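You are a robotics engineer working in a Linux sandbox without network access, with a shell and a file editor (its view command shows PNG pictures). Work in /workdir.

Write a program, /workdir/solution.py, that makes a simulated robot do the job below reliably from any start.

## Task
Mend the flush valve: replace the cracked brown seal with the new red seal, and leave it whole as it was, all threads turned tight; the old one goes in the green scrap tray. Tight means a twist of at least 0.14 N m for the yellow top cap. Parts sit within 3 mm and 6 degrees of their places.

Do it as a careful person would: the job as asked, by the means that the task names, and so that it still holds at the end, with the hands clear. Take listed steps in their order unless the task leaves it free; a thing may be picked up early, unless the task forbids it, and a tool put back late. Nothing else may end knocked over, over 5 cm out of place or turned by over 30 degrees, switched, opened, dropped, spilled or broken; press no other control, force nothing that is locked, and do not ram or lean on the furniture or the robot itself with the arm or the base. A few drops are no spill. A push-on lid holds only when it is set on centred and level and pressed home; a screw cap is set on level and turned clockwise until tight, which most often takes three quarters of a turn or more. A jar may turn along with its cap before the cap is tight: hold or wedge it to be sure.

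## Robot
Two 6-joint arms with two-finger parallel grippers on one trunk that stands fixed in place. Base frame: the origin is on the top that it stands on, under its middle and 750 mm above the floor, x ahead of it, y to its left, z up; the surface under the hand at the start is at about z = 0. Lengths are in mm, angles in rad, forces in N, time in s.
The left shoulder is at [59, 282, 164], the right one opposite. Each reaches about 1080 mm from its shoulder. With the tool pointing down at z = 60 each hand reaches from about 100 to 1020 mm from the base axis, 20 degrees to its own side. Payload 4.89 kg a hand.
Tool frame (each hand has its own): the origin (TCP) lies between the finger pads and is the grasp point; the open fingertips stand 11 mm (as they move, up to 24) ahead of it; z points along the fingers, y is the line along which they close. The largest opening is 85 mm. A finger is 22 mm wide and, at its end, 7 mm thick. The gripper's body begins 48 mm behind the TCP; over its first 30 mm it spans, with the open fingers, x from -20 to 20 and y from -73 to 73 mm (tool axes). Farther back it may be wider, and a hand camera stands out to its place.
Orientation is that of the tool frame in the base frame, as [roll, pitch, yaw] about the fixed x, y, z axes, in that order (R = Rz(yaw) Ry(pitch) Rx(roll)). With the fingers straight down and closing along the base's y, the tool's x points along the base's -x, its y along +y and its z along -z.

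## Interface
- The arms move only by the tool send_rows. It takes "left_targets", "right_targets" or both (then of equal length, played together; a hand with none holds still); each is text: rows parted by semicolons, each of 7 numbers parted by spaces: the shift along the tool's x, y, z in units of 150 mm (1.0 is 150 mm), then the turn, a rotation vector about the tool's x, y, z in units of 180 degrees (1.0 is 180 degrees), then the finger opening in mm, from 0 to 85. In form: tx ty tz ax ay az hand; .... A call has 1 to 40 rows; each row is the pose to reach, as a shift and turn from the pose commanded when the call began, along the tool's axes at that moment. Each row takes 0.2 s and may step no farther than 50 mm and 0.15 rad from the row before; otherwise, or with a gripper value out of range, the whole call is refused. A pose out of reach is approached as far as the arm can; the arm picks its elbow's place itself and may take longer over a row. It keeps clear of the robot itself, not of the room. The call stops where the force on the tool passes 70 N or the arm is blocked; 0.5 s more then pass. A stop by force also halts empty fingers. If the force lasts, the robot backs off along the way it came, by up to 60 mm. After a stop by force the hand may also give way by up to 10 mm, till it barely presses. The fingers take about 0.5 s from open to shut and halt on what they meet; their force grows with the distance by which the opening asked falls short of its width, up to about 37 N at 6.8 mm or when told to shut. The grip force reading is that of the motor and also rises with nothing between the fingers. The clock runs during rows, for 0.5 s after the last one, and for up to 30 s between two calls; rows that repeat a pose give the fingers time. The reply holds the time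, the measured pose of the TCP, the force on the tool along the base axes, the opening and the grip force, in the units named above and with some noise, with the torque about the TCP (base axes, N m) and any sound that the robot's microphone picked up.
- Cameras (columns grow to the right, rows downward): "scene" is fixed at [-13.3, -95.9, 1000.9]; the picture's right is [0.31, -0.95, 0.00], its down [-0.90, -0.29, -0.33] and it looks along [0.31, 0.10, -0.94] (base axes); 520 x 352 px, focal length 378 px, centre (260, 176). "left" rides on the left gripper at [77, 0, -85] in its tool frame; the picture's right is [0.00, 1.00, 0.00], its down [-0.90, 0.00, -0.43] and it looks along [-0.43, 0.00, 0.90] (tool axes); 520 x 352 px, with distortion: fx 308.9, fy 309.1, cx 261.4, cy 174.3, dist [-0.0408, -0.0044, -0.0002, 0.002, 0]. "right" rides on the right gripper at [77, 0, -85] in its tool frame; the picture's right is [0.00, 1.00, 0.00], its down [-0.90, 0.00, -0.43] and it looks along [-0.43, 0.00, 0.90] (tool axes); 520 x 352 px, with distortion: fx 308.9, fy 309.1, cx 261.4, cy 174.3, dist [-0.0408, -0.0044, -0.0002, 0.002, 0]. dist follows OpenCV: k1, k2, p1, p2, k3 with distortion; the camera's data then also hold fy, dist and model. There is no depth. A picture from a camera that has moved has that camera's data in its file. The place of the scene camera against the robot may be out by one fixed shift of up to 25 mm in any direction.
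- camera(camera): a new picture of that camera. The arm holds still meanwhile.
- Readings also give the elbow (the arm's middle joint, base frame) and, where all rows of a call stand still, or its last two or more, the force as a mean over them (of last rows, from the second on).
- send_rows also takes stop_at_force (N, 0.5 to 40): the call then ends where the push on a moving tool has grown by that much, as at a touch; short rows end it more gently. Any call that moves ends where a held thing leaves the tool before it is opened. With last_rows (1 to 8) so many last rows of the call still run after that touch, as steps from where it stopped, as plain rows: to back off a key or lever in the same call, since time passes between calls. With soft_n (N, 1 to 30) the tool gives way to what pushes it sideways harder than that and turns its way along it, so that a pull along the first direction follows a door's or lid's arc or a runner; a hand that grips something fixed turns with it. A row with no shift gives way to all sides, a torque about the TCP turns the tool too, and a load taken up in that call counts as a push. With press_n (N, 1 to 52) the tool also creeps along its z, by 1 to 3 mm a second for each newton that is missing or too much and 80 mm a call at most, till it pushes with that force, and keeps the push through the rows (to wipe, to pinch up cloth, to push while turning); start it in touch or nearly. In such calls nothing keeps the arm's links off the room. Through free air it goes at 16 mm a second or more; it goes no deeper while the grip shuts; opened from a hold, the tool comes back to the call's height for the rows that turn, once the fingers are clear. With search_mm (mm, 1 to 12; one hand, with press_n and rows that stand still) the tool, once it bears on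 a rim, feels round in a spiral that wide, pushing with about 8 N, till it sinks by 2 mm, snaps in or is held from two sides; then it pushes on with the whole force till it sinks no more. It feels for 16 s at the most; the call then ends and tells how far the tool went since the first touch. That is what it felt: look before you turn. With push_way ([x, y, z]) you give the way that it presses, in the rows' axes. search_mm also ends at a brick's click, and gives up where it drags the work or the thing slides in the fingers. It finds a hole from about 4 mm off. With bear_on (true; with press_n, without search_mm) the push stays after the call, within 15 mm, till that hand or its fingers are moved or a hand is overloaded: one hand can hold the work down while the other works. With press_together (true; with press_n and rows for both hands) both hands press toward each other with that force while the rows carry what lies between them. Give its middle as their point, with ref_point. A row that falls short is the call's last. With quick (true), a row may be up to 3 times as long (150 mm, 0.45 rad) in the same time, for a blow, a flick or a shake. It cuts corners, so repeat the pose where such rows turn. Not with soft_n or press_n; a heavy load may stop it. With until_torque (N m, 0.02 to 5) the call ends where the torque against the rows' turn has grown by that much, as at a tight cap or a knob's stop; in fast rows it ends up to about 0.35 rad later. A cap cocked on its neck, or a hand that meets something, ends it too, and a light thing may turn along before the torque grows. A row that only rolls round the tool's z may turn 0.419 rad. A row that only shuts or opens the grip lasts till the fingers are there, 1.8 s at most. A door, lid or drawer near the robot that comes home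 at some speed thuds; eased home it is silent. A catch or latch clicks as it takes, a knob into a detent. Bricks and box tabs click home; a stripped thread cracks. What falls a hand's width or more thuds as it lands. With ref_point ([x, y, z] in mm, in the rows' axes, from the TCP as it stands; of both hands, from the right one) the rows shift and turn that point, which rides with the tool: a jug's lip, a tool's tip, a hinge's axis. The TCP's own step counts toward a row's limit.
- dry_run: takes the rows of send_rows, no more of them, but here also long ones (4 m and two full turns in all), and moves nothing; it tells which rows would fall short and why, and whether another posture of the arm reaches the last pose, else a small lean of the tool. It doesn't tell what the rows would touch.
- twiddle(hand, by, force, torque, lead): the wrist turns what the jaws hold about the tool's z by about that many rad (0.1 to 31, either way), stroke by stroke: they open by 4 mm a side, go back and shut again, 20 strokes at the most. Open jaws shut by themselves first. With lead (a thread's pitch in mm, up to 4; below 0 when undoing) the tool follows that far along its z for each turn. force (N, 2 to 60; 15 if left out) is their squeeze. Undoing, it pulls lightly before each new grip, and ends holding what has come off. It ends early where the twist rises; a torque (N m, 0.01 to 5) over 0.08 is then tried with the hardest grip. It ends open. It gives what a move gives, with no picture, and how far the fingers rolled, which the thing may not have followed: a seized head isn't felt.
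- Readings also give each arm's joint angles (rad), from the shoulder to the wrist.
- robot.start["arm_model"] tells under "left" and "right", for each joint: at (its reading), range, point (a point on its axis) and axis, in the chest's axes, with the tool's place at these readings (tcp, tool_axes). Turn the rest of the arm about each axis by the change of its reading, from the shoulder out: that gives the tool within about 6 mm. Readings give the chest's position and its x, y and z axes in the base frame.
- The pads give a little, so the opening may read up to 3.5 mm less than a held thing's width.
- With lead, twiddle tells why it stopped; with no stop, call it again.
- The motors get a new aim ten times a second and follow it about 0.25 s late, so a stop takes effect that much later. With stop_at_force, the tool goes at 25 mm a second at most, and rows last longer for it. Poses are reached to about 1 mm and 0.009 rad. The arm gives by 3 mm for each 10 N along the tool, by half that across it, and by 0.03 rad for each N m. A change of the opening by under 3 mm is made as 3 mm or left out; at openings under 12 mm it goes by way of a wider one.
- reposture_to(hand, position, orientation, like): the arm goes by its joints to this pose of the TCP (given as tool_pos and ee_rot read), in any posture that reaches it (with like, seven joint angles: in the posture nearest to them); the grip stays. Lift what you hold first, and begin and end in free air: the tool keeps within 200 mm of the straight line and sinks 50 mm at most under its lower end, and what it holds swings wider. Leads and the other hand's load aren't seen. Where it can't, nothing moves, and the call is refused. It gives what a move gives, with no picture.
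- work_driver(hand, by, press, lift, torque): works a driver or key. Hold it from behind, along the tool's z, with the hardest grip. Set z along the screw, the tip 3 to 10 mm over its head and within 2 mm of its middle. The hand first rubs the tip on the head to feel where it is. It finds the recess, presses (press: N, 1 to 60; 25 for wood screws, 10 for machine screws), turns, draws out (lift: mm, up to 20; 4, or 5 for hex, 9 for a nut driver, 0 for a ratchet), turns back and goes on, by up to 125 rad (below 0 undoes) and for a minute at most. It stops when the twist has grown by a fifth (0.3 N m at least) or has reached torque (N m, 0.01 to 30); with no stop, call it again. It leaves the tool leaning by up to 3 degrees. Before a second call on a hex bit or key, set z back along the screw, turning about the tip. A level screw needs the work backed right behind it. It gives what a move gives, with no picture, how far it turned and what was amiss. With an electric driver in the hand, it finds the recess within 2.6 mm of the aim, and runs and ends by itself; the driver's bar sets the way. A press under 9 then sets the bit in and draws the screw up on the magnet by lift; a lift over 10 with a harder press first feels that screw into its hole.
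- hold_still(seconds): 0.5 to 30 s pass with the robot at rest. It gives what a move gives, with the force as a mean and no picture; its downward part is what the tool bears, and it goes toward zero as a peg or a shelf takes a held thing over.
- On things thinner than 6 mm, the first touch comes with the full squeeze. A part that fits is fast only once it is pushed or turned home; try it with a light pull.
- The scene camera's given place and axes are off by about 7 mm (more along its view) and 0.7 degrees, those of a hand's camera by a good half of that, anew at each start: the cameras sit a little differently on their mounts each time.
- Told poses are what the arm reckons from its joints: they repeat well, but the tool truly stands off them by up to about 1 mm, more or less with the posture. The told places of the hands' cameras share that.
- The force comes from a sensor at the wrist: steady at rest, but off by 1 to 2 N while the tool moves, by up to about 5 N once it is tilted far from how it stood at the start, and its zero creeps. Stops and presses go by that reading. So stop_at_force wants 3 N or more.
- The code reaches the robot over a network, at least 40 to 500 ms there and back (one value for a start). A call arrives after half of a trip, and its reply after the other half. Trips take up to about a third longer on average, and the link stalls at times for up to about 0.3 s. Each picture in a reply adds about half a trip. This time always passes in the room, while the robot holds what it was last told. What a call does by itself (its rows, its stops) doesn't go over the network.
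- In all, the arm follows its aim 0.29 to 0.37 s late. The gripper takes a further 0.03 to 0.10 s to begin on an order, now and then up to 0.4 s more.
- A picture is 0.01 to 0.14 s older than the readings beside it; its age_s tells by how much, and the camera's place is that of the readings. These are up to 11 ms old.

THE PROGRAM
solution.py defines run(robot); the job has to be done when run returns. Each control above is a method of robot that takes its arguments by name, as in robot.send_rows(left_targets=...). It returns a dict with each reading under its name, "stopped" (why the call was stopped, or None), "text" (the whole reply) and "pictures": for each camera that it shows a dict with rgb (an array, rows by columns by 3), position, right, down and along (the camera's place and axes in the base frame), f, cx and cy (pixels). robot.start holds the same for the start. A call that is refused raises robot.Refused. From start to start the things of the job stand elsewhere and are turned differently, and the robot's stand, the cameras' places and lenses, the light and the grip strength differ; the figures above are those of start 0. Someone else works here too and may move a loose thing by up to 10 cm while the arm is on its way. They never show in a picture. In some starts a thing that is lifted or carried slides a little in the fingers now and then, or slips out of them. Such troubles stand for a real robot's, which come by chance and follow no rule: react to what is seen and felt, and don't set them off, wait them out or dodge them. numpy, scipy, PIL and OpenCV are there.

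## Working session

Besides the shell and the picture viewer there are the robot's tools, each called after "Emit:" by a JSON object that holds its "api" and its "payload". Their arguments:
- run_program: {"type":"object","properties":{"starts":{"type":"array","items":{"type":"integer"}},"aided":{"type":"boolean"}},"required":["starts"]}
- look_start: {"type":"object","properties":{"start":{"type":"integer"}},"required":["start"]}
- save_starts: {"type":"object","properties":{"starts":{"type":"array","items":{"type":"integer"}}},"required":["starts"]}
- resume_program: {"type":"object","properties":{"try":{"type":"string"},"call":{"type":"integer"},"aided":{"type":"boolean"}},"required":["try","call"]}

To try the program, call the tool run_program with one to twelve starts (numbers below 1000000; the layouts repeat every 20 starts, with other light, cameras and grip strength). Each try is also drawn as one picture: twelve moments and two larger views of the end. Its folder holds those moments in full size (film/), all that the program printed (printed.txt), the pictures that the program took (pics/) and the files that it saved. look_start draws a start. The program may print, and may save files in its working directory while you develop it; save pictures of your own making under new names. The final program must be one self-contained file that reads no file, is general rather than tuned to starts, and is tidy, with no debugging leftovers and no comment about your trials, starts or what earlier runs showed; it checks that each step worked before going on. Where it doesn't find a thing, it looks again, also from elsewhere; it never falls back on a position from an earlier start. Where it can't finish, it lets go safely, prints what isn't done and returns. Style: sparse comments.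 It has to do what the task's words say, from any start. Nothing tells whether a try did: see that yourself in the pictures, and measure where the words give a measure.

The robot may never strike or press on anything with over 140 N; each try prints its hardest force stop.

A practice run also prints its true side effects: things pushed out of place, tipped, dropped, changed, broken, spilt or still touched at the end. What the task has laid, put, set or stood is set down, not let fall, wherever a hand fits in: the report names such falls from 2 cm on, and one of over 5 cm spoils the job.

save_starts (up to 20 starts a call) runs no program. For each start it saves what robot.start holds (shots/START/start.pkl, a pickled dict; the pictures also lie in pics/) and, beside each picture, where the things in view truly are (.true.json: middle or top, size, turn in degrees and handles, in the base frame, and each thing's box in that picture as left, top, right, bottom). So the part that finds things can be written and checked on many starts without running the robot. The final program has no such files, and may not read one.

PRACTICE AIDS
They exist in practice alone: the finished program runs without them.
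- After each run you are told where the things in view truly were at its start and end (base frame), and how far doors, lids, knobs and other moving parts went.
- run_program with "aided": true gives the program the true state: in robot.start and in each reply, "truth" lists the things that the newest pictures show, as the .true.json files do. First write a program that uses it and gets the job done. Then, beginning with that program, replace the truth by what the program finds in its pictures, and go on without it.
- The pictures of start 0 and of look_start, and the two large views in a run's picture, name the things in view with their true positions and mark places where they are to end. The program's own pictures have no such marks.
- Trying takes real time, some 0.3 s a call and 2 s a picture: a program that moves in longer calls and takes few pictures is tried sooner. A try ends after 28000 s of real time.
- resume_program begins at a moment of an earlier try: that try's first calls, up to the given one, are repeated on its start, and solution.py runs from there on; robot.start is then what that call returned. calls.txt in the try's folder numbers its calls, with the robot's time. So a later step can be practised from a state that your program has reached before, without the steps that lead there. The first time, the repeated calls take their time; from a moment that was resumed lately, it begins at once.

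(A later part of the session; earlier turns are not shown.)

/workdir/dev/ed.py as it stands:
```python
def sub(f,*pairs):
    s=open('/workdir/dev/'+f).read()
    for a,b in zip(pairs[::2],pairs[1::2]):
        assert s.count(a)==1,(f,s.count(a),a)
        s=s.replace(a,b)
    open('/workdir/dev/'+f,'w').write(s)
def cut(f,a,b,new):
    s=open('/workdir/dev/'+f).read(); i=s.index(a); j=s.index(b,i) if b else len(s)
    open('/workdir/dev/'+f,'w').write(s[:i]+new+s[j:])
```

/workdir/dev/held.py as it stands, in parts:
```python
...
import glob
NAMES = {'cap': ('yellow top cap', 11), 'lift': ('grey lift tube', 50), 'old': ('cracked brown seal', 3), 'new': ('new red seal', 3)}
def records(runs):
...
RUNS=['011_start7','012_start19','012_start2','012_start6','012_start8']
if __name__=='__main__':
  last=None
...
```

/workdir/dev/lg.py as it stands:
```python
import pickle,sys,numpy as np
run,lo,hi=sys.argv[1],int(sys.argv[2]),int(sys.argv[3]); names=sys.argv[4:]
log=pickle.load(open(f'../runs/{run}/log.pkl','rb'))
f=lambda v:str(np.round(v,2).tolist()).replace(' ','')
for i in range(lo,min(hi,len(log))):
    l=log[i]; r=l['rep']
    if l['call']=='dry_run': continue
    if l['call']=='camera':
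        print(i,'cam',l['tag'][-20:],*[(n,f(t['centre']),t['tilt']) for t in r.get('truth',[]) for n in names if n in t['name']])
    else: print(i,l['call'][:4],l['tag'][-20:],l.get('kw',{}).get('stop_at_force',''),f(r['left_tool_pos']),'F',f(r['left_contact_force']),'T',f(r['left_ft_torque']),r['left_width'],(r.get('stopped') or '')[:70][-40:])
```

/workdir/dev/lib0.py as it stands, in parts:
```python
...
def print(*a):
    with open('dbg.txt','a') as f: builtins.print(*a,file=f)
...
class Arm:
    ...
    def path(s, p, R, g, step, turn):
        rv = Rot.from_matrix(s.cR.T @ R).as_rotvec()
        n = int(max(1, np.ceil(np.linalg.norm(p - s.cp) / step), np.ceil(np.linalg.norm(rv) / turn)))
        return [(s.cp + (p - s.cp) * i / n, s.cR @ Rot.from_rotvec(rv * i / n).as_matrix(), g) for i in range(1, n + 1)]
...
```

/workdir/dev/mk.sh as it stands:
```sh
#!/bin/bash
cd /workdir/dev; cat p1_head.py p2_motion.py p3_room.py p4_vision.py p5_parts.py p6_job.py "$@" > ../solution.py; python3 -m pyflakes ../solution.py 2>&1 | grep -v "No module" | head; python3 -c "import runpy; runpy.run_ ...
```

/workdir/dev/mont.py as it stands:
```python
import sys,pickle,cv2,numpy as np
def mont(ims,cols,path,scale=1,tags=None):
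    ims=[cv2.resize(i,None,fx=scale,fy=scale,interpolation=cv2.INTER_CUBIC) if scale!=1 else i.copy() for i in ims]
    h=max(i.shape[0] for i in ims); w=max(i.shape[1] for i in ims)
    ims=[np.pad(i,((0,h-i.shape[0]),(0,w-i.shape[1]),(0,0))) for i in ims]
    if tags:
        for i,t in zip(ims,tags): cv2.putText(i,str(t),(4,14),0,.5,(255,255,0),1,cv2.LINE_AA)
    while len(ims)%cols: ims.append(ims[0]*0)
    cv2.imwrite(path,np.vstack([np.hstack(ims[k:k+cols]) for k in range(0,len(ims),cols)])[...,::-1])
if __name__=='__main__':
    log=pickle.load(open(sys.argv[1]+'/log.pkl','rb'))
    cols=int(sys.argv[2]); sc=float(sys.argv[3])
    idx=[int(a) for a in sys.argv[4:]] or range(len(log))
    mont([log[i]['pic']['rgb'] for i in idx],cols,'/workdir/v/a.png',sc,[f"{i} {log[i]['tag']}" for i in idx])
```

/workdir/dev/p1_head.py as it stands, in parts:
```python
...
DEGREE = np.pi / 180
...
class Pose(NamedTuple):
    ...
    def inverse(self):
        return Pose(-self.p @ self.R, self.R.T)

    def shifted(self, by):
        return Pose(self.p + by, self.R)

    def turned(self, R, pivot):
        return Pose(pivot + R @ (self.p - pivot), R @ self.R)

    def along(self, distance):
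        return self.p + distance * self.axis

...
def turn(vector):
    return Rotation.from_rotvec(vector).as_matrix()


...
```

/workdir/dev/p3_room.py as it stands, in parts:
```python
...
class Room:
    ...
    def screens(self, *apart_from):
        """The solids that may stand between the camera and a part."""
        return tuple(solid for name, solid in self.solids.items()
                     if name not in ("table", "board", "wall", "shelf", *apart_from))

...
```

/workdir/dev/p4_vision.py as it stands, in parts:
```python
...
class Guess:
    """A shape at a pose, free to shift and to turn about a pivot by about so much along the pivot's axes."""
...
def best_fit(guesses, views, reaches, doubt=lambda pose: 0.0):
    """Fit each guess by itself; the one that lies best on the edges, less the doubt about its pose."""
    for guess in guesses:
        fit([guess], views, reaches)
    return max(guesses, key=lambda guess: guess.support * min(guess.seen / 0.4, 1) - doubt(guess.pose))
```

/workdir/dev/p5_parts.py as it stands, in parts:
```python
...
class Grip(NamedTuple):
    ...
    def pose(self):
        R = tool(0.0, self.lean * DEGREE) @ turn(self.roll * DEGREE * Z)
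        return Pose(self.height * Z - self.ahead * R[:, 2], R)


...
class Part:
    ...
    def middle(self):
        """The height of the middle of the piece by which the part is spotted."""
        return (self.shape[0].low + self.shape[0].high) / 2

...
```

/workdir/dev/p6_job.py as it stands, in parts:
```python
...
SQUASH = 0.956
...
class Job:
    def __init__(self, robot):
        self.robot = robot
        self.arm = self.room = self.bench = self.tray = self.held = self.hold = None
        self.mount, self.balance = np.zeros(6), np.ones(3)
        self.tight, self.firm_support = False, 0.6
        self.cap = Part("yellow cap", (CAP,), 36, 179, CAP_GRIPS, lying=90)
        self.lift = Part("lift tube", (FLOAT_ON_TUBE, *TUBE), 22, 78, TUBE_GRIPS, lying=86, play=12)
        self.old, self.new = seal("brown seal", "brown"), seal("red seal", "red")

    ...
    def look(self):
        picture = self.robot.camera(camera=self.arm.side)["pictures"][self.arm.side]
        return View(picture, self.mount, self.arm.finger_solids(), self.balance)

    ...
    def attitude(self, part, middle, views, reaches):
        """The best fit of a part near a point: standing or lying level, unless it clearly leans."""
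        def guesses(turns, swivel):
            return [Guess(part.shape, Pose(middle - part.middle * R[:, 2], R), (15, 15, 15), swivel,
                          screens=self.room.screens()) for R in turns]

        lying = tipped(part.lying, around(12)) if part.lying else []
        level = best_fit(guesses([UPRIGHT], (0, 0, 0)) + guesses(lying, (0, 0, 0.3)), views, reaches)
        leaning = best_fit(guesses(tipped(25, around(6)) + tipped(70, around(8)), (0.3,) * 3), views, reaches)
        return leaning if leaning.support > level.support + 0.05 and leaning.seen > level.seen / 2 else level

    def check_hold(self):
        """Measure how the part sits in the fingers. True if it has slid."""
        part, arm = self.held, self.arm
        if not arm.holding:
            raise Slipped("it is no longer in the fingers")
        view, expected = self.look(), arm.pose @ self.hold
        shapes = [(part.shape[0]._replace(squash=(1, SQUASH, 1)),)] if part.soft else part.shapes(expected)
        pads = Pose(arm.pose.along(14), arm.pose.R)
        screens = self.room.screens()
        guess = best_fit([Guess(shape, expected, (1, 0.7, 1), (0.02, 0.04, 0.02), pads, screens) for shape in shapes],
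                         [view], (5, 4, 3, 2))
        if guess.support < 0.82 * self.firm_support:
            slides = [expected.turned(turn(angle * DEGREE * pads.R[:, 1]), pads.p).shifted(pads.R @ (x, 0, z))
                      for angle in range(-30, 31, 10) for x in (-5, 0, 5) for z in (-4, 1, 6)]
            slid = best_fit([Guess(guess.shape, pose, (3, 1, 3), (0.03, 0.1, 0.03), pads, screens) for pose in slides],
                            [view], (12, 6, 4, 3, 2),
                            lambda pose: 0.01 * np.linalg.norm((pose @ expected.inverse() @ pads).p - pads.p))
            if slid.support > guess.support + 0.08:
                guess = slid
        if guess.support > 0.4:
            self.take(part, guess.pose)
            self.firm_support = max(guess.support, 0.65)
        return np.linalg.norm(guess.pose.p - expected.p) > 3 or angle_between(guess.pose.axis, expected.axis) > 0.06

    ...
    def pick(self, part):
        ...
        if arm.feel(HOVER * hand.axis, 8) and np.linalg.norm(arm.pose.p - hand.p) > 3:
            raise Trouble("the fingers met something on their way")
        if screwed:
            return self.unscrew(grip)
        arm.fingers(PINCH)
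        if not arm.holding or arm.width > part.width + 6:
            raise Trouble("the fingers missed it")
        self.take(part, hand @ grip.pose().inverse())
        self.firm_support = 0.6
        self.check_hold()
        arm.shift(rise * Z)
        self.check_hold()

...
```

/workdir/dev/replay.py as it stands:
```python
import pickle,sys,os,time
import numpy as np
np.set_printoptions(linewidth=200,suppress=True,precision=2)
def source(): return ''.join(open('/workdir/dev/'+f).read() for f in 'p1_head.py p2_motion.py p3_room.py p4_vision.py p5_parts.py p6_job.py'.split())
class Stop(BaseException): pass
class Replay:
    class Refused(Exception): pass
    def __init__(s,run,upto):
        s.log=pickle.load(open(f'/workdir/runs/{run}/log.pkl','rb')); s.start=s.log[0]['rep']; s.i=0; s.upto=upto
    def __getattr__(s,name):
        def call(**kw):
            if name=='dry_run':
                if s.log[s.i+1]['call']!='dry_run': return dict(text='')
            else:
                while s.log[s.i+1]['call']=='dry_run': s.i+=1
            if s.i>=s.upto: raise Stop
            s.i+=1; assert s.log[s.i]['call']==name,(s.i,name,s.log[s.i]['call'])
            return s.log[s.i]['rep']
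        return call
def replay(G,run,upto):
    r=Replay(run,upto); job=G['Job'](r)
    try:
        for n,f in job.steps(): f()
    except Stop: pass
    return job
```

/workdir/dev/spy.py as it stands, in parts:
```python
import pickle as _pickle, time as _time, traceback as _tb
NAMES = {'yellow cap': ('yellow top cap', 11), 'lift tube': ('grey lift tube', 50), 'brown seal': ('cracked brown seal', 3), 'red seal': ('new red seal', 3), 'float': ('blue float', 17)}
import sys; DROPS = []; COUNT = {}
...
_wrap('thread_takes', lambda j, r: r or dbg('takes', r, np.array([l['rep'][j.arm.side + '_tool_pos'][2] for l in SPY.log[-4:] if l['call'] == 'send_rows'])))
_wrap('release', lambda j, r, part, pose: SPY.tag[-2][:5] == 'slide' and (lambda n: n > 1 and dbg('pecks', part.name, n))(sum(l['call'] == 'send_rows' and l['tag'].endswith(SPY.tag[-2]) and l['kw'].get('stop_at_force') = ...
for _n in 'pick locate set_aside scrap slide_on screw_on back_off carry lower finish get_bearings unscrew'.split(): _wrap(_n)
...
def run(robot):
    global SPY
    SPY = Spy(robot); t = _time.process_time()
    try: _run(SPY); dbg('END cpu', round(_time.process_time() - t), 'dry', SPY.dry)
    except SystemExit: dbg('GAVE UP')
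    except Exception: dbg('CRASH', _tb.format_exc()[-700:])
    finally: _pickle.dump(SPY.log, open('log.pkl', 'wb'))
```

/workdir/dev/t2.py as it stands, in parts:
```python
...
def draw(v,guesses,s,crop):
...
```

View /workdir/v/a.png

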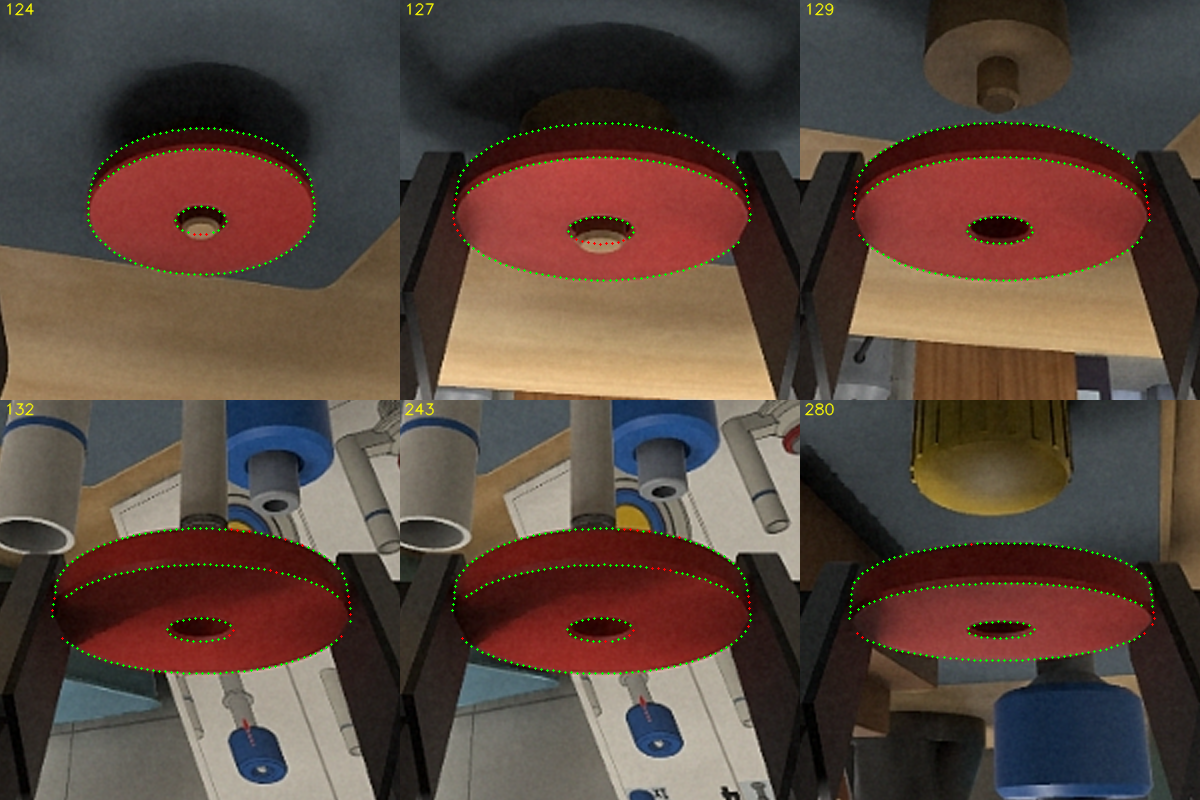

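```bash
cd /workdir/dev; cat > t19.py <<'E'
from t2 import *
import held, copy, multiprocessing as mp
N={'yellow cap':('yellow top cap',11),'lift tube':('grey lift tube',50),'brown seal':('cracked brown seal',3),'red seal':('new red seal',3)}
orig=Job.check_hold
def collect(run):
    out=[]
    def ch(job):
        part,arm=job.held,job.arm; exp=arm.pose@job.hold; look=job.look; box_=[]
        job.look=lambda:(box_.append(look()),box_[0])[1]
        try: r=orig(job)
        finally: job.look=look
        rep=job.robot.log[job.robot.i]['rep']; t={x['name']:x for x in rep['truth']}.get(N[part.name][0])
        if t:
            view=box_[0]; got=arm.pose@job.hold; h=N[part.name][1]
            shapes=[(part.shape[0]._replace(squash=(1,SQUASH,1)),)] if part.soft else part.shapes(exp)
            pads=Pose(arm.pose.along(14),arm.pose.R); screens=job.room.screens()
            g=best_fit([Guess(s,exp,(1,.7,1),(.02,.04,.02),pads,screens) for s in shapes],[view],(5,4,3,2))
            sl=None
            if g.support<.85:
                slides=[exp.turned(turn(a*DEGREE*pads.R[:,1]),pads.p).shifted(pads.R@(x,0,z)) for a in range(-30,31,10) for x in (-5,0,5) for z in (-4,1,6)]
                sl=best_fit([Guess(g.shape,p,(3,1,3),(.03,.1,.03),pads,screens) for p in slides],[view],(12,6,4,3,2),lambda p:.01*np.linalg.norm((p@exp.inverse()@pads).p-pads.p))
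            e=lambda p:round(float(np.linalg.norm(p.along(h)-t['centre'])),1)
            out.append((run[-3:],job.robot.i,part.name[:3],e(exp),round(exp.tilt/DEGREE),t['tilt'],round(g.support,2),e(g.pose),sl and round(sl.support,2),sl and e(sl.pose)))
        return r
    Job.check_hold=ch
    try: replay(vars(held),run,10**4)
    except Exception as x: out.append((run,'diverged',str(x)[:40]))
    return out
if __name__=='__main__':
    with mp.Pool() as p: R=sum(p.map(collect,sorted(os.path.basename(x) for x in glob.glob('/workdir/runs/028_*'))),[])
    pickle.dump(R,open('/tmp/holds.pkl','wb'))
    for k in ('yel','lif','bro','red'):
        a=np.array([r[6:8] for r in R if r[2]==k],float); print(k,len(a),'sup',np.percentile(a[:,0],[0,10,50]),'err',np.percentile(a[:,1],[50,90,100]))
    for r in R:
        if r[1]=='diverged' or r[8] and r[8]>r[6]+.05: print(*[x if isinstance(x,str) else float(x) for x in r])
E
time OMP_NUM_THREADS=1 OPENBLAS_NUM_THREADS=1 timeout 570 python3 t19.py
```

```text
real	9m30.007s
user	0m0.311s
sys	0m0.054s
```

```bash
cd /workdir/dev; pkill -f t19.py; (OMP_NUM_THREADS=1 OPENBLAS_NUM_THREADS=1 python3 t19.py > t19.out 2>&1 &); sleep 5; python3 lg.py 028_start123 160 192 'grey lift' 'valve body' | cut -c1-150; sleep 500; cat t19.out
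```

```text
160 send slide_on.lif  [253.6,193.6,302.3] F [0.5,0.6,-0.4] T [-0.1,0.06,0.0] 22.0 
161 send slide_on.lif 4 [253.8,193.4,299.8] F [0.1,0.4,1.0] T [-0.05,0.03,-0.01] 22.0 the force on the tool changed by as much
162 send slide_on.lif 5 [253.9,193.4,299.8] F [0.4,0.7,1.2] T [-0.09,0.05,0.01] 22.0 the force on the tool changed by as much
163 send slide_on.lif  [253.7,193.5,308.0] F [0.5,1.0,-1.2] T [-0.18,0.06,-0.01] 22.0 
164 send slide_on.lif  [254.2,195.7,302.2] F [-0.2,0.3,-0.2] T [-0.02,-0.02,0.02] 22.0 
165 send slide_on.lif 4 [254.2,195.8,299.8] F [0.3,0.6,0.9] T [-0.08,0.02,0.0] 22.0 the force on the tool changed by as much
166 send slide_on.lif 5 [254.3,195.7,299.8] F [0.4,0.2,1.0] T [-0.02,0.05,-0.01] 22.0 the force on the tool changed by as much
167 send slide_on.lif  [254.4,195.7,307.8] F [0.3,0.5,-0.8] T [-0.08,0.04,-0.01] 22.0 
168 send slide_on.lif  [252.7,195.7,303.2] F [0.0,0.0,0.0] T [0.01,-0.02,0.0] 22.0 
169 send slide_on.lif 4 [253.1,195.5,299.9] F [0.0,0.2,0.0] T [-0.03,0.01,-0.01] 22.0 the force on the tool changed by as much
170 send slide_on.lif 5 [253.1,195.5,299.9] F [0.0,0.3,0.8] T [-0.03,-0.04,0.0] 22.0 the force on the tool changed by as much
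171 send slide_on.lif  [253.1,195.5,307.8] F [0.2,1.1,-0.7] T [-0.17,0.03,0.0] 22.0 
172 send slide_on.lif  [255.2,193.8,302.7] F [0.2,0.5,-0.1] T [-0.07,0.02,0.01] 22.0 
173 send slide_on.lif 4 [255.2,193.9,299.9] F [0.4,0.3,0.6] T [-0.06,0.08,-0.01] 22.0 the force on the tool changed by as much
174 send slide_on.lif 5 [255.3,193.9,299.9] F [0.7,0.2,0.5] T [-0.05,0.14,-0.02] 22.0 the force on the tool changed by as much
175 send slide_on.lif  [255.2,193.8,307.6] F [0.5,0.6,0.0] T [-0.08,0.05,-0.04] 22.0 
176 send slide_on.lif  [253.3,194.2,303.5] F [0.5,0.0,-0.5] T [0.01,0.07,-0.03] 22.0 
177 send slide_on.lif 4 [252.8,194.0,299.7] F [0.2,0.4,0.7] T [-0.04,0.05,-0.01] 22.0 the force on the tool changed by as much
178 send slide_on.lif 5 [252.8,194.0,299.7] F [0.0,0.6,1.1] T [-0.05,0.01,0.0] 22.0 the force on the tool changed by as much
179 send slide_on.lif  [252.9,194.1,307.5] F [0.3,0.3,-0.3] T [-0.05,0.03,0.0] 22.0 
180 send slide_on.lif  [254.3,193.3,302.9] F [0.3,0.0,-0.4] T [0.02,0.05,-0.02] 22.0 
181 send slide_on.lif 4 [254.3,193.1,299.8] F [0.8,0.5,0.4] T [-0.06,0.1,-0.02] 22.0 the force on the tool changed by as much
182 send slide_on.lif 5 [254.3,193.1,299.8] F [0.8,0.4,1.0] T [-0.03,0.09,-0.01] 22.0 the force on the tool changed by as much
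183 send slide_on.lif  [254.3,193.0,307.7] F [0.6,1.0,-1.0] T [-0.13,0.1,-0.02] 22.0 
184 send slide_on.lif  [254.0,196.0,303.1] F [0.9,0.7,0.7] T [-0.05,0.09,-0.02] 22.0 
185 send slide_on.lif 4 [254.3,196.4,287.2] F [0.9,0.6,-0.2] T [-0.04,0.06,0.0] 22.0 
186 send slide_on.lif 6 [253.9,197.0,190.9] F [1.7,0.3,-0.3] T [0.02,-0.1,-0.01] 22.0 
187 send slide_on.lif 6 [254.6,196.9,185.3] F [1.3,0.3,1.5] T [-0.02,0.09,-0.03] 22.0 the force on the tool changed by as much
188 send slide_on.lif  [254.2,196.5,186.7] F [1.2,0.4,-0.4] T [0.03,-0.02,-0.02] 22.0 
189 send e_on.lif/release.lif  [254.2,196.5,186.6] F [0.0,0.2,-0.2] T [-0.04,0.01,-0.01] 40.0 
190 send e_on.lif/release.lif  [258.9,204.6,230.6] F [0.7,0.4,0.2] T [-0.04,0.09,-0.04] 40.0 
```

```bash
cd /workdir/dev; sleep 200; cat t19.out; ps aux | grep t19 | head -4 | cut -c1-120
```

```text
red seal: it does not go on the rod
yel 52 sup [0.7  0.78 0.84] err [1.6 2.3 3.1]
lif 60 sup [0.67 0.72 0.77] err [1.  1.8 2.4]
bro 30 sup [0.64 0.67 0.79] err [1.2  1.81 2.8 ]
red 38 sup [0.25 0.53 0.86] err [ 1.1   5.92 10.3 ]
106 61.0 yel 1.4 0.0 2.0 0.78 1.6 0.84 1.5
106 178.0 yel 1.7 3.0 0.0 0.77 1.7 0.84 1.8
122 101.0 bro 0.3 0.0 0.0 0.69 0.8 0.76 2.9
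122 181.0 yel 2.2 1.0 2.0 0.84 2.7 0.91 1.9
123 126.0 red 2.8 0.0 4.0 0.41 3.7 0.88 1.9
127 99.0 bro 1.9 0.0 0.0 0.64 1.2 0.75 0.8
127 126.0 red 1.1 0.0 0.0 0.77 1.1 0.83 0.6
127 173.0 yel 0.1 0.0 0.0 0.71 0.7 0.8 1.3
130 99.0 bro 1.2 0.0 1.0 0.81 1.7 0.88 1.6
131 173.0 yel 1.6 2.0 0.0 0.78 1.6 0.86 1.7
136 100.0 bro 0.6 0.0 0.0 0.73 0.3 0.79 1.1
136 124.0 red 2.7 14.0 4.0 0.25 2.7 0.89 2.4
136 126.0 red 2.2 4.0 4.0 0.81 1.1 0.87 1.5
139 58.0 yel 0.3 1.0 0.0 0.78 1.7 0.86 2.5
139 127.0 red 2.3 8.0 1.0 0.49 2.9 0.95 0.9
139 129.0 red 3.4 6.0 1.0 0.54 4.3 0.98 0.8
139 132.0 red 5.2 0.0 3.0 0.56 5.8 0.93 1.0
139 169.0 red 5.0 0.0 5.0 0.63 6.2 0.9 0.5
139 206.0 red 6.5 0.0 5.0 0.65 7.1 0.91 0.4
139 243.0 red 7.1 0.0 5.0 0.63 8.4 0.92 0.3
139 280.0 red 10.7 0.0 2.0 0.34 10.3 0.97 1.0
142 127.0 red 1.9 0.0 3.0 0.6 2.1 0.84 2.2
142 177.0 yel 1.0 2.0 0.0 0.83 1.3 0.92 1.3
142 181.0 yel 0.9 0.0 2.0 0.8 1.5 0.96 1.7
143 70.0 yel 3.0 0.0 0.0 0.7 3.1 0.94 0.5
agent     7131  0.0  0.0   4320  2644 ?        S    21:48   0:00 grep t19
```

```bash
cd /workdir/dev; cat > t20.py <<'E'
from t2 import *
import held
orig=Job.attitude; bf=held.best_fit; ims=[];tags=[]
def att(job,part,middle,views,reaches):
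    R=[]
    held.best_fit=lambda *a:(R.append(bf(*a)),R[-1])[1]
    r=orig(job,part,middle,views,reaches); held.best_fit=bf
    print(job.robot.i,middle.round(),len(views),*[f'| {g.support:.2f} {g.seen:.2f} {g.pose.along(3).round(1)} {g.pose.tilt/DEGREE:.0f}' for g in R])
    if len(views)==2:
        for v in views: ims.append(draw(v,[r],2,150)); tags.append(job.robot.i)
    return r
Job.attitude=att
for run in sys.argv[1:]:
    job=replay(vars(held),run,46); print(job.new.pose.p,job.new.pose.tilt/DEGREE)
mont(ims,4,'/workdir/v/a.png',1,tags)
E
python3 t20.py 028_start136 028_start139
```

```text
31 [ 125. -146.   19.] 1 | 0.93 1.00 [ 122.9 -148.6   17. ] 0 | 0.98 1.00 [ 122.8 -148.5   15.1] 46
37 [ 123. -149.   17.] 2 | 0.88 1.00 [ 125.5 -144.6   26.3] 0 | 0.94 1.00 [ 125.8 -145.    27.1] 15
[ 125.1  -143.55   24.  ] 14.80875466005144
31 [ 125. -147.   19.] 1 | 0.92 1.00 [ 123.2 -149.3   18.2] 0 | 0.98 1.00 [ 123.4 -149.3   18.4] 8
37 [ 123. -149.   18.] 2 | 0.85 1.00 [ 124.9 -145.3   26.4] 0 | 0.90 1.00 [ 124.6 -145.    27.8] 12
[ 125.12 -144.71   24.73] 11.201455999997176
```

View /workdir/v/a.png

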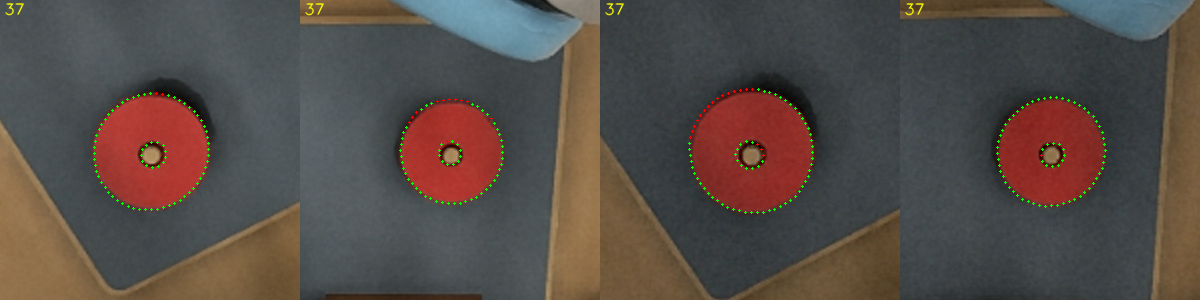

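```bash
cd /workdir/dev; python3 - <<'E'
from ed import *
sub('p6_job.py',
'''        return leaning if leaning.support > level.support + 0.05 and leaning.seen > level.seen / 2 else level
''','''        margin = 0.12 if part.soft else 0.05
        return leaning if leaning.support > level.support + margin and leaning.seen > level.seen / 2 else level
''',
'        self.tight, self.firm_support = False, 0.6\n','        self.tight = False\n',
'guess.support < 0.82 * self.firm_support:','guess.support < 0.8:',
'            self.firm_support = max(guess.support, 0.65)\n','',
'        self.firm_support = 0.6\n','')
sub('spy.py',"SPY.log[-150:]","SPY.log[max(i for i, l in enumerate(SPY.log) if 'pick' in l['tag']):]")
E
./mk.sh spy.py; grep -n firm_ *.py
```

```text
final_v1.py:856:        self.tight, self.firm_support = False, 0.6
final_v1.py:1108:        if guess.support < 0.82 * self.firm_support:
final_v1.py:1118:            self.firm_support = max(guess.support, 0.65)
final_v1.py:1187:        self.firm_support = 0.6
t6.py:18:            lean=(np.pi-h.tilt)/DEGREE; g=min(SEAL_GRIPS,key=lambda g:abs(g.lean-lean)); J.take(part,h@g.pose().inverse()); J.firm_support=.6; n=0
t6.py:24:        out.append((run,d['i'],part.name[:3],slid,e,P.tilt/DEGREE,t['tilt'],J.firm_support,np.degrees(np.arctan2(J.hold.axis[0],-J.hold.axis[2]))))
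```

Emit:
{"api": "run_program", "payload": {"starts": [156,159,141,133,144,145,148,149,152,154], "aided": true}}

```text
start 156: the program ran to its end; ended at 562 s after 194 calls; force stops 0; side effects: none; picture: runs/029_start156/film.png
truly, at the start (base frame, mm): new red seal middle [125.0, -145.0, 25.0], turned -90.0 degrees; grey lift tube middle [155.0, 45.0, 128.0], turned -90.0 degrees; blue float middle [155.0, 45.0, 141.0], turned -90.0 degrees; yellow top cap middle [155.0, 45.0, 190.0], turned -90.0 degrees; cracked brown seal middle [155.0, 45.0, 75.0], turned -90.0 degrees; valve scrap top [140.0, 210.0, 12.0], turned -90.0 degrees; flush valve leaflet middle [467.0, -24.0, 133.0], turned -95.0 degrees; pale blue wash basin middle [430.0, -537.0, 50.0], turned -90.0 degrees; small orange t-shirt middle [429.0, -546.0, 36.0], its own corners (two of the hem, then the upper outer ends) [[515.0, -532.0, 6.0], [437.0, -550.0, 5.0], [381.0, -447.0, 5.0], [486.0, -620.0, 5.0]], the middle of its top edge [339.0, -518.0, 6.0], 21% lying open; flush valve body middle [155.0, 26.0, 103.0], turned -90.0 degrees
truly, at the end (base frame, mm): new red seal middle [156.0, 44.0, 75.0], turned 29.0 degrees; grey lift tube middle [156.0, 45.0, 128.0], turned -119.0 degrees; blue float middle [156.0, 46.0, 141.0], turned -119.0 degrees; yellow top cap middle [156.0, 45.0, 190.0], turned 41.0 degrees; cracked brown seal middle [139.0, 208.0, 15.0], turned -15.0 degrees; valve scrap top [140.0, 210.0, 12.0], turned -90.0 degrees; small orange t-shirt middle [429.0, -546.0, 36.0], its own corners (two of the hem, then the upper outer ends) [[515.0, -532.0, 6.0], [437.0, -550.0, 5.0], [381.0, -447.0, 5.0], [486.0, -620.0, 5.0]], the middle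 of its top edge [339.0, -518.0, 6.0], 21% lying open; pale blue wash basin middle [430.0, -537.0, 50.0], turned -90.0 degrees; green scrap tray middle [140.0, 210.0, 21.0], turned -90.0 degrees; flush valve leaflet middle [467.0, -24.0, 133.0], turned -95.0 degrees
truly, parts that move: clothes peg jaw turns from 0 (shut) to 18 (open) degrees: -0 at the start, -0 to -0 on the way, -0 at the end
The valve has its new seal and is tight; the old seal is in the scrap tray.

start 159: the program ran to its end; ended at 640 s after 195 calls; force stops 0; side effects: none; picture: runs/029_start159/film.png
truly, at the start (base frame, mm): new red seal middle [125.0, -145.0, 25.0], turned -90.0 degrees; grey lift tube middle [155.0, 45.0, 128.0], turned -90.0 degrees; blue float middle [155.0, 45.0, 141.0], turned -90.0 degrees; yellow top cap middle [155.0, 45.0, 190.0], turned -90.0 degrees; cracked brown seal middle [155.0, 45.0, 75.0], turned -90.0 degrees; valve scrap top [140.0, 210.0, 12.0], turned -90.0 degrees; flush valve leaflet middle [431.0, -14.0, 133.0], turned -89.0 degrees; pale blue wash basin middle [430.0, -537.0, 50.0], turned -90.0 degrees; small orange t-shirt middle [429.0, -546.0, 36.0], its own corners (two of the hem, then the upper outer ends) [[515.0, -532.0, 6.0], [437.0, -550.0, 5.0], [381.0, -447.0, 5.0], [486.0, -620.0, 5.0]], the middle of its top edge [339.0, -518.0, 6.0], 21% lying open
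truly, at the end (base frame, mm): new red seal middle [154.0, 45.0, 75.0], turned 45.0 degrees; grey lift tube middle [154.0, 45.0, 128.0], turned -88.0 degrees; blue float middle [155.0, 44.0, 141.0], turned -89.0 degrees; yellow top cap middle [154.0, 45.0, 190.0], turned 167.0 degrees; cracked brown seal middle [139.0, 207.0, 15.0], turned -15.0 degrees; valve scrap top [140.0, 210.0, 12.0], turned -90.0 degrees; small orange t-shirt middle [429.0, -546.0, 36.0], its own corners (two of the hem, then the upper outer ends) [[515.0, -532.0, 6.0], [437.0, -550.0, 5.0], [381.0, -447.0, 5.0], [486.0, -620.0, 5.0]], the middle of its top edge [339.0, -518.0, 6.0], 21% lying open; pale blue wash basin middle [430.0, -537.0, 50.0], turned -90.0 degrees; green scrap tray middle [140.0, 210.0, 21.0], turned -90.0 degrees; flush valve leaflet middle [431.0, -14.0, 133.0], turned -89.0 degrees
The valve has its new seal and is tight; the old seal is in the scrap tray.

start 141: the program ran to its end; ended at 583 s after 194 calls; force stops 0; side effects: none; picture: runs/029_start141/film.png
truly, at the start (base frame, mm): new red seal middle [175.0, -145.0, 25.0], turned -90.0 degrees; grey lift tube middle [205.0, 45.0, 128.0], turned -90.0 degrees; blue float middle [205.0, 45.0, 141.0], turned -90.0 degrees; yellow top cap middle [205.0, 45.0, 190.0], turned -90.0 degrees; cracked brown seal middle [205.0, 45.0, 75.0], turned -90.0 degrees; valve scrap top [190.0, 210.0, 12.0], turned -90.0 degrees; flush valve leaflet middle [499.0, 87.0, 133.0], turned -91.0 degrees; pale blue wash basin middle [480.0, -537.0, 50.0], turned -90.0 degrees; small orange t-shirt middle [479.0, -546.0, 36.0], its own corners (two of the hem, then the upper outer ends) [[565.0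, -532.0, 6.0], [487.0, -550.0, 5.0], [431.0, -447.0, 5.0], [536.0, -620.0, 5.0]], the middle of its top edge [389.0, -518.0, 6.0], 21% lying open; green scrap tray middle [190.0, 210.0, 21.0], turned -90.0 degrees
truly, at the end (base frame, mm): new red seal middle [204.0, 45.0, 75.0], turned -45.0 degrees; grey lift tube middle [204.0, 45.0, 128.0], turned -88.0 degrees; blue float middle [203.0, 45.0, 141.0], turned -88.0 degrees; yellow top cap middle [204.0, 45.0, 190.0], turned 147.0 degrees; cracked brown seal middle [190.0, 207.0, 15.0], turned -1.0 degrees; valve scrap top [190.0, 210.0, 12.0], turned -90.0 degrees; small orange t-shirt middle [479.0, -546.0, 36.0], its own corners (two of the hem, then the upper outer ends) [[565.0, -532.0, 6.0], [487.0, -550.0, 5.0], [431.0, -447.0, 5.0], [536.0, -620.0, 5.0]], the middle of its top edge [389.0, -518.0, 6.0], 21% lying open; pale blue wash basin middle [480.0, -537.0, 50.0], turned -90.0 degrees; green scrap tray middle [190.0, 210.0, 21.0], turned -90.0 degrees; flush valve leaflet middle [499.0, 87.0, 133.0], turned -91.0 degrees; clothes peg middle [232.0, -778.0, 110.0], turned -89.0 degrees; clothes peg jaw middle [221.0, -778.0, 110.0], turned to -0.0 degrees (shut 0.0, open 18.0); flush valve body middle [205.0, 26.0, 103.0], turned -89.0 degrees
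truly, parts that move: clothes peg jaw turns from 0 (shut) to 18 (open) degrees: -0 at the start, -0 to -0 on the way, -0 at the end; clothes peg jaw turns from 0 (shut) to 18 (open) degrees: -0 at the start, -0 to -0 on the way, -0 at the end; clothes peg jaw turns from 0 (shut) to 18 (open) degrees: -0 at the start, -0 to -0 on the way, -0 at the end
The valve has its new seal and is tight; the old seal is in the scrap tray.

start 133: the program ran to its end; ended at 572 s after 197 calls; force stops 0; side effects: none; picture: runs/029_start133/film.png
truly, at the start (base frame, mm): new red seal middle [175.0, -145.0, 25.0], turned -90.0 degrees; grey lift tube middle [205.0, 45.0, 128.0], turned -90.0 degrees; blue float middle [205.0, 45.0, 141.0], turned -90.0 degrees; yellow top cap middle [205.0, 45.0, 190.0], turned -90.0 degrees; cracked brown seal middle [205.0, 45.0, 75.0], turned -90.0 degrees; valve scrap top [190.0, 210.0, 12.0], turned -90.0 degrees; flush valve leaflet middle [503.0, -2.0, 133.0], turned -90.0 degrees; pale blue wash basin middle [480.0, -537.0, 50.0], turned -90.0 degrees; small orange t-shirt middle [479.0, -546.0, 36.0], its own corners (two of the hem, then the upper outer ends) [[565.0, -532.0, 6.0], [487.0, -550.0, 5.0], [431.0, -447.0, 5.0], [536.0, -620.0, 5.0]], the middle of its top edge [389.0, -518.0, 6.0], 21% lying open; green scrap tray middle [190.0, 210.0, 21.0], turned -90.0 degrees
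truly, at the end (base frame, mm): new red seal middle [205.0, 45.0, 75.0], turned 29.0 degrees; grey lift tube middle [205.0, 44.0, 128.0], turned -119.0 degrees; blue float middle [204.0, 45.0, 141.0], turned -120.0 degrees; yellow top cap middle [205.0, 45.0, 190.0], turned 36.0 degrees; cracked brown seal middle [189.0, 208.0, 15.0], turned -1.0 degrees; valve scrap top [190.0, 210.0, 12.0], turned -90.0 degrees; small orange t-shirt middle [479.0, -546.0, 36.0], its own corners (two of the hem, then the upper outer ends) [[565.0, -532.0, 6.0], [487.0, -550.0, 5.0], [431.0, -447.0, 5.0], [536.0, -620.0, 5.0]], the middle of its top edge [389.0, -518.0, 6.0], 21% lying open; pale blue wash basin middle [480.0, -537.0, 50.0], turned -90.0 degrees; green scrap tray middle [190.0, 210.0, 21.0], turned -90.0 degrees; flush valve body middle [205.0, 26.0, 103.0], turned -90.0 degrees
The valve has its new seal and is tight; the old seal is in the scrap tray.

start 144: the program ran to its end; ended at 717 s after 219 calls; force stops 0; side effects: none; picture: runs/029_start144/film.png
truly, at the start (base frame, mm): new red seal middle [225.0, -95.0, 25.0], turned -90.0 degrees; grey lift tube middle [255.0, 95.0, 128.0], turned -90.0 degrees; blue float middle [255.0, 95.0, 141.0], turned -90.0 degrees; yellow top cap middle [255.0, 95.0, 190.0], turned -90.0 degrees; cracked brown seal middle [255.0, 95.0, 75.0], turned -90.0 degrees; valve scrap top [240.0, 260.0, 12.0], turned -90.0 degrees; small orange t-shirt middle [529.0, -496.0, 36.0], its own corners (two of the hem, then the upper outer ends) [[615.0, -482.0, 6.0], [537.0, -500.0, 5.0], [481.0, -397.0, 5.0], [586.0, -570.0, 5.0]], the middle of its top edge [439.0, -468.0, 6.0], 21% lying open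; pale blue wash basin middle [530.0, -487.0, 50.0], turned -90.0 degrees; green scrap tray middle [240.0, 260.0, 21.0], turned -90.0 degrees; flush valve body middle [255.0, 76.0, 103.0], turned -90.0 degrees; flush valve leaflet middle [549.0, 83.0, 133.0], turned -88.0 degrees; valve repair board middle [285.0, 85.0, 31.0], turned -90.0 degrees
truly, at the end (base frame, mm): new red seal middle [255.0, 94.0, 75.0], turned -15.0 degrees; grey lift tube middle [254.0, 94.0, 128.0], turned -103.0 degrees; blue float middle [254.0, 94.0, 141.0], turned -103.0 degrees; yellow top cap middle [255.0, 94.0, 190.0], turned -164.0 degrees; cracked brown seal middle [242.0, 261.0, 15.0], turned -120.0 degrees; valve scrap top [240.0, 260.0, 12.0], turned -90.0 degrees; green scrap tray middle [240.0, 260.0, 21.0], turned -90.0 degrees; small orange t-shirt middle [529.0, -496.0, 36.0], its own corners (two of the hem, then the upper outer ends) [[615.0, -482.0, 6.0], [537.0, -500.0, 5.0], [481.0, -397.0, 5.0], [586.0, -570.0, 5.0]], the middle of its top edge [439.0, -468.0, 6.0], 21% lying open; pale blue wash basin middle [530.0, -487.0, 50.0], turned -90.0 degrees; flush valve body middle [255.0, 75.0, 103.0], turned -89.0 degrees; valve repair board middle [285.0, 85.0, 31.0], turned -90.0 degrees; flush valve leaflet middle [549.0, 83.0, 133.0], turned -88.0 degrees
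The valve has its new seal and is tight; the old seal is in the scrap tray.

start 145: the program ran to its end; ended at 559 s after 193 calls; force stops 0; side effects: none; picture: runs/029_start145/film.png
truly, at the start (base frame, mm): new red seal middle [225.0, -145.0, 25.0], turned -90.0 degrees; grey lift tube middle [255.0, 45.0, 128.0], turned -90.0 degrees; blue float middle [255.0, 45.0, 141.0], turned -90.0 degrees; yellow top cap middle [255.0, 45.0, 190.0], turned -90.0 degrees; cracked brown seal middle [255.0, 45.0, 75.0], turned -90.0 degrees; valve scrap top [240.0, 210.0, 12.0], turned -90.0 degrees; green scrap tray middle [240.0, 210.0, 21.0], turned -90.0 degrees; flush valve body middle [255.0, 26.0, 103.0], turned -90.0 degrees; flush valve leaflet middle [552.0, -3.0, 133.0], turned -90.0 degrees; pale blue wash basin middle [530.0, -537.0, 50.0], turned -90.0 degrees; small orange t-shirt middle [529.0, -546.0, 36.0], its own corners (two of the hem, then the upper outer ends) [[615.0, -532.0, 6.0], [537.0, -550.0, 5.0], [481.0, -447.0, 5.0], [586.0, -620.0, 5.0]], the middle of its top edge [439.0, -518.0, 6.0], 21% lying open; valve repair board middle [285.0, 35.0, 31.0], turned -90.0 degrees
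truly, at the end (base frame, mm): new red seal middle [254.0, 44.0, 75.0], turned 31.0 degrees; grey lift tube middle [254.0, 44.0, 128.0], turned -89.0 degrees; blue float middle [255.0, 44.0, 141.0], turned -89.0 degrees; yellow top cap middle [254.0, 44.0, 190.0], turned 142.0 degrees; cracked brown seal middle [238.0, 210.0, 15.0], turned -165.0 degrees; valve scrap top [240.0, 210.0, 12.0], turned -90.0 degrees; green scrap tray middle [240.0, 210.0, 21.0], turned -90.0 degrees; small orange t-shirt middle [529.0, -546.0, 36.0], its own corners (two of the hem, then the upper outer ends) [[615.0, -532.0, 6.0], [537.0, -550.0, 5.0], [481.0, -447.0, 5.0], [586.0, -620.0, 5.0]], the middle of its top edge [439.0, -518.0, 6.0], 21% lying open; pale blue wash basin middle [530.0, -537.0, 50.0], turned -90.0 degrees; flush valve body middle [255.0, 25.0, 103.0], turned -89.0 degrees
The valve has its new seal and is tight; the old seal is in the scrap tray.

start 148: the program ran to its end; ended at 610 s after 215 calls; force stops 0; side effects: none; picture: runs/029_start148/film.png
truly, at the start (base frame, mm): new red seal middle [225.0, -145.0, 25.0], turned -90.0 degrees; grey lift tube middle [255.0, 45.0, 128.0], turned -90.0 degrees; blue float middle [255.0, 45.0, 141.0], turned -90.0 degrees; yellow top cap middle [255.0, 45.0, 190.0], turned -90.0 degrees; cracked brown seal middle [255.0, 45.0, 75.0], turned -90.0 degrees; valve scrap top [240.0, 210.0, 12.0], turned -90.0 degrees; flush valve leaflet middle [544.0, -11.0, 133.0], turned -89.0 degrees; pale blue wash basin middle [530.0, -537.0, 50.0], turned -90.0 degrees; small orange t-shirt middle [529.0, -546.0, 36.0], its own corners (two of the hem, then the upper outer ends) [[615.0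, -532.0, 6.0], [537.0, -550.0, 5.0], [481.0, -447.0, 5.0], [586.0, -620.0, 5.0]], the middle of its top edge [439.0, -518.0, 6.0], 21% lying open; green scrap tray middle [240.0, 210.0, 21.0], turned -90.0 degrees; flush valve body middle [255.0, 26.0, 103.0], turned -90.0 degrees; valve repair board middle [285.0, 35.0, 31.0], turned -90.0 degrees
truly, at the end (base frame, mm): new red seal middle [254.0, 45.0, 75.0], turned -1.0 degrees; grey lift tube middle [254.0, 45.0, 128.0], turned -90.0 degrees; blue float middle [254.0, 45.0, 141.0], turned -90.0 degrees; yellow top cap middle [254.0, 45.0, 190.0], turned -176.0 degrees; cracked brown seal middle [240.0, 210.0, 15.0], turned -103.0 degrees; valve scrap top [240.0, 210.0, 12.0], turned -90.0 degrees; green scrap tray middle [240.0, 210.0, 21.0], turned -90.0 degrees; small orange t-shirt middle [529.0, -546.0, 36.0], its own corners (two of the hem, then the upper outer ends) [[615.0, -532.0, 6.0], [537.0, -550.0, 5.0], [481.0, -447.0, 5.0], [586.0, -620.0, 5.0]], the middle of its top edge [439.0, -518.0, 6.0], 21% lying open; pale blue wash basin middle [530.0, -537.0, 50.0], turned -90.0 degrees; flush valve body middle [254.0, 26.0, 103.0], turned -90.0 degrees
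The valve has its new seal and is tight; the old seal is in the scrap tray.

start 149: the program ran to its end; ended at 574 s after 197 calls; force stops 0; side effects: none; picture: runs/029_start149/film.png
truly, at the start (base frame, mm): new red seal middle [225.0, -145.0, 25.0], turned -90.0 degrees; grey lift tube middle [255.0, 45.0, 128.0], turned -90.0 degrees; blue float middle [255.0, 45.0, 141.0], turned -90.0 degrees; yellow top cap middle [255.0, 45.0, 190.0], turned -90.0 degrees; cracked brown seal middle [255.0, 45.0, 75.0], turned -90.0 degrees; valve scrap top [240.0, 210.0, 12.0], turned -90.0 degrees; flush valve leaflet middle [563.0, -7.0, 133.0], turned -90.0 degrees; pale blue wash basin middle [530.0, -537.0, 50.0], turned -90.0 degrees; small orange t-shirt middle [529.0, -546.0, 36.0], its own corners (two of the hem, then the upper outer ends) [[615.0, -532.0, 6.0], [537.0, -550.0, 5.0], [481.0, -447.0, 5.0], [586.0, -620.0, 5.0]], the middle of its top edge [439.0, -518.0, 6.0], 21% lying open; green scrap tray middle [240.0, 210.0, 21.0], turned -90.0 degrees; flush valve body middle [255.0, 26.0, 103.0], turned -90.0 degrees; valve repair board middle [285.0, 35.0, 31.0], turned -90.0 degrees
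truly, at the end (base frame, mm): new red seal middle [256.0, 44.0, 75.0], turned -61.0 degrees; grey lift tube middle [255.0, 44.0, 128.0], turned -90.0 degrees; blue float middle [255.0, 45.0, 141.0], turned -91.0 degrees; yellow top cap middle [256.0, 45.0, 190.0], turned -118.0 degrees; cracked brown seal middle [242.0, 210.0, 15.0], turned -179.0 degrees; valve scrap top [240.0, 210.0, 12.0], turned -90.0 degrees; green scrap tray middle [240.0, 210.0, 21.0], turned -90.0 degrees; small orange t-shirt middle [529.0, -546.0, 36.0], its own corners (two of the hem, then the upper outer ends) [[615.0, -532.0, 6.0], [537.0, -550.0, 5.0], [481.0, -447.0, 5.0], [586.0, -620.0, 5.0]], the middle of its top edge [439.0, -518.0, 6.0], 21% lying open; pale blue wash basin middle [530.0, -537.0, 50.0], turned -90.0 degrees; flush valve body middle [255.0, 26.0, 103.0], turned -90.0 degrees
The valve has its new seal and is tight; the old seal is in the scrap tray.

start 152: the program ran to its end; ended at 750 s after 275 calls; force stops 0; side effects: none; picture: runs/029_start152/film.png
truly, at the start (base frame, mm): new red seal middle [225.0, -145.0, 25.0], turned -90.0 degrees; grey lift tube middle [255.0, 45.0, 128.0], turned -90.0 degrees; blue float middle [255.0, 45.0, 141.0], turned -90.0 degrees; yellow top cap middle [255.0, 45.0, 190.0], turned -90.0 degrees; cracked brown seal middle [255.0, 45.0, 75.0], turned -90.0 degrees; valve scrap top [240.0, 210.0, 12.0], turned -90.0 degrees; flush valve leaflet middle [558.0, 61.0, 133.0], turned -83.0 degrees; pale blue wash basin middle [530.0, -537.0, 50.0], turned -90.0 degrees; small orange t-shirt middle [529.0, -546.0, 36.0], its own corners (two of the hem, then the upper outer ends) [[615.0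, -532.0, 6.0], [537.0, -550.0, 5.0], [481.0, -447.0, 5.0], [586.0, -620.0, 5.0]], the middle of its top edge [439.0, -518.0, 6.0], 21% lying open; green scrap tray middle [240.0, 210.0, 21.0], turned -90.0 degrees; flush valve body middle [255.0, 26.0, 103.0], turned -90.0 degrees; valve repair board middle [285.0, 35.0, 31.0], turned -90.0 degrees
truly, at the end (base frame, mm): new red seal middle [254.0, 45.0, 75.0], turned -7.0 degrees; grey lift tube middle [254.0, 44.0, 128.0], turned -87.0 degrees; blue float middle [254.0, 44.0, 141.0], turned -87.0 degrees; yellow top cap middle [254.0, 45.0, 190.0], turned -84.0 degrees; cracked brown seal middle [239.0, 210.0, 15.0], turned -135.0 degrees; valve scrap top [240.0, 210.0, 12.0], turned -90.0 degrees; green scrap tray middle [240.0, 210.0, 21.0], turned -90.0 degrees; small orange t-shirt middle [529.0, -546.0, 36.0], its own corners (two of the hem, then the upper outer ends) [[615.0, -532.0, 6.0], [537.0, -550.0, 5.0], [481.0, -447.0, 5.0], [586.0, -620.0, 5.0]], the middle of its top edge [439.0, -518.0, 6.0], 21% lying open; pale blue wash basin middle [530.0, -537.0, 50.0], turned -90.0 degrees; flush valve body middle [255.0, 26.0, 103.0], turned -89.0 degrees; flush valve leaflet middle [558.0, 61.0, 133.0], turned -83.0 degrees
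red seal: the part slipped out of the fingers
red seal: the part slipped out of the fingers
red seal: the part slipped out of the fingers
The valve has its new seal and is tight; the old seal is in the scrap tray.

start 154: the program ran to its end; ended at 588 s after 194 calls; force stops 0; side effects: none; picture: runs/029_start154/film.png
truly, at the start (base frame, mm): new red seal middle [225.0, -145.0, 25.0], turned -90.0 degrees; grey lift tube middle [255.0, 45.0, 128.0], turned -90.0 degrees; blue float middle [255.0, 45.0, 141.0], turned -90.0 degrees; yellow top cap middle [255.0, 45.0, 190.0], turned -90.0 degrees; cracked brown seal middle [255.0, 45.0, 75.0], turned -90.0 degrees; valve scrap top [240.0, 210.0, 12.0], turned -90.0 degrees; pale blue wash basin middle [530.0, -537.0, 50.0], turned -90.0 degrees; small orange t-shirt middle [529.0, -546.0, 36.0], its own corners (two of the hem, then the upper outer ends) [[615.0, -532.0, 6.0], [537.0, -550.0, 5.0], [481.0, -447.0, 5.0], [586.0, -620.0, 5.0]], the middle of its top edge [439.0, -518.0, 6.0], 21% lying open; green scrap tray middle [240.0, 210.0, 21.0], turned -90.0 degrees; flush valve leaflet middle [546.0, 64.0, 133.0], turned -87.0 degrees; flush valve body middle [255.0, 26.0, 103.0], turned -90.0 degrees; valve repair board middle [285.0, 35.0, 31.0], turned -90.0 degrees
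truly, at the end (base frame, mm): new red seal middle [254.0, 45.0, 75.0], turned 31.0 degrees; grey lift tube middle [254.0, 45.0, 128.0], turned -89.0 degrees; blue float middle [253.0, 44.0, 141.0], turned -89.0 degrees; yellow top cap middle [254.0, 44.0, 190.0], turned -100.0 degrees; cracked brown seal middle [239.0, 208.0, 15.0], turned -5.0 degrees; valve scrap top [240.0, 210.0, 12.0], turned -90.0 degrees; green scrap tray middle [240.0, 210.0, 21.0], turned -90.0 degrees; small orange t-shirt middle [529.0, -546.0, 36.0], its own corners (two of the hem, then the upper outer ends) [[615.0, -532.0, 6.0], [537.0, -550.0, 5.0], [481.0, -447.0, 5.0], [586.0, -620.0, 5.0]], the middle of its top edge [439.0, -518.0, 6.0], 21% lying open; pale blue wash basin middle [530.0, -537.0, 50.0], turned -90.0 degrees; flush valve leaflet middle [546.0, 64.0, 133.0], turned -87.0 degrees; flush valve body middle [255.0, 25.0, 103.0], turned -89.0 degrees
The valve has its new seal and is tight; the old seal is in the scrap tray.
```

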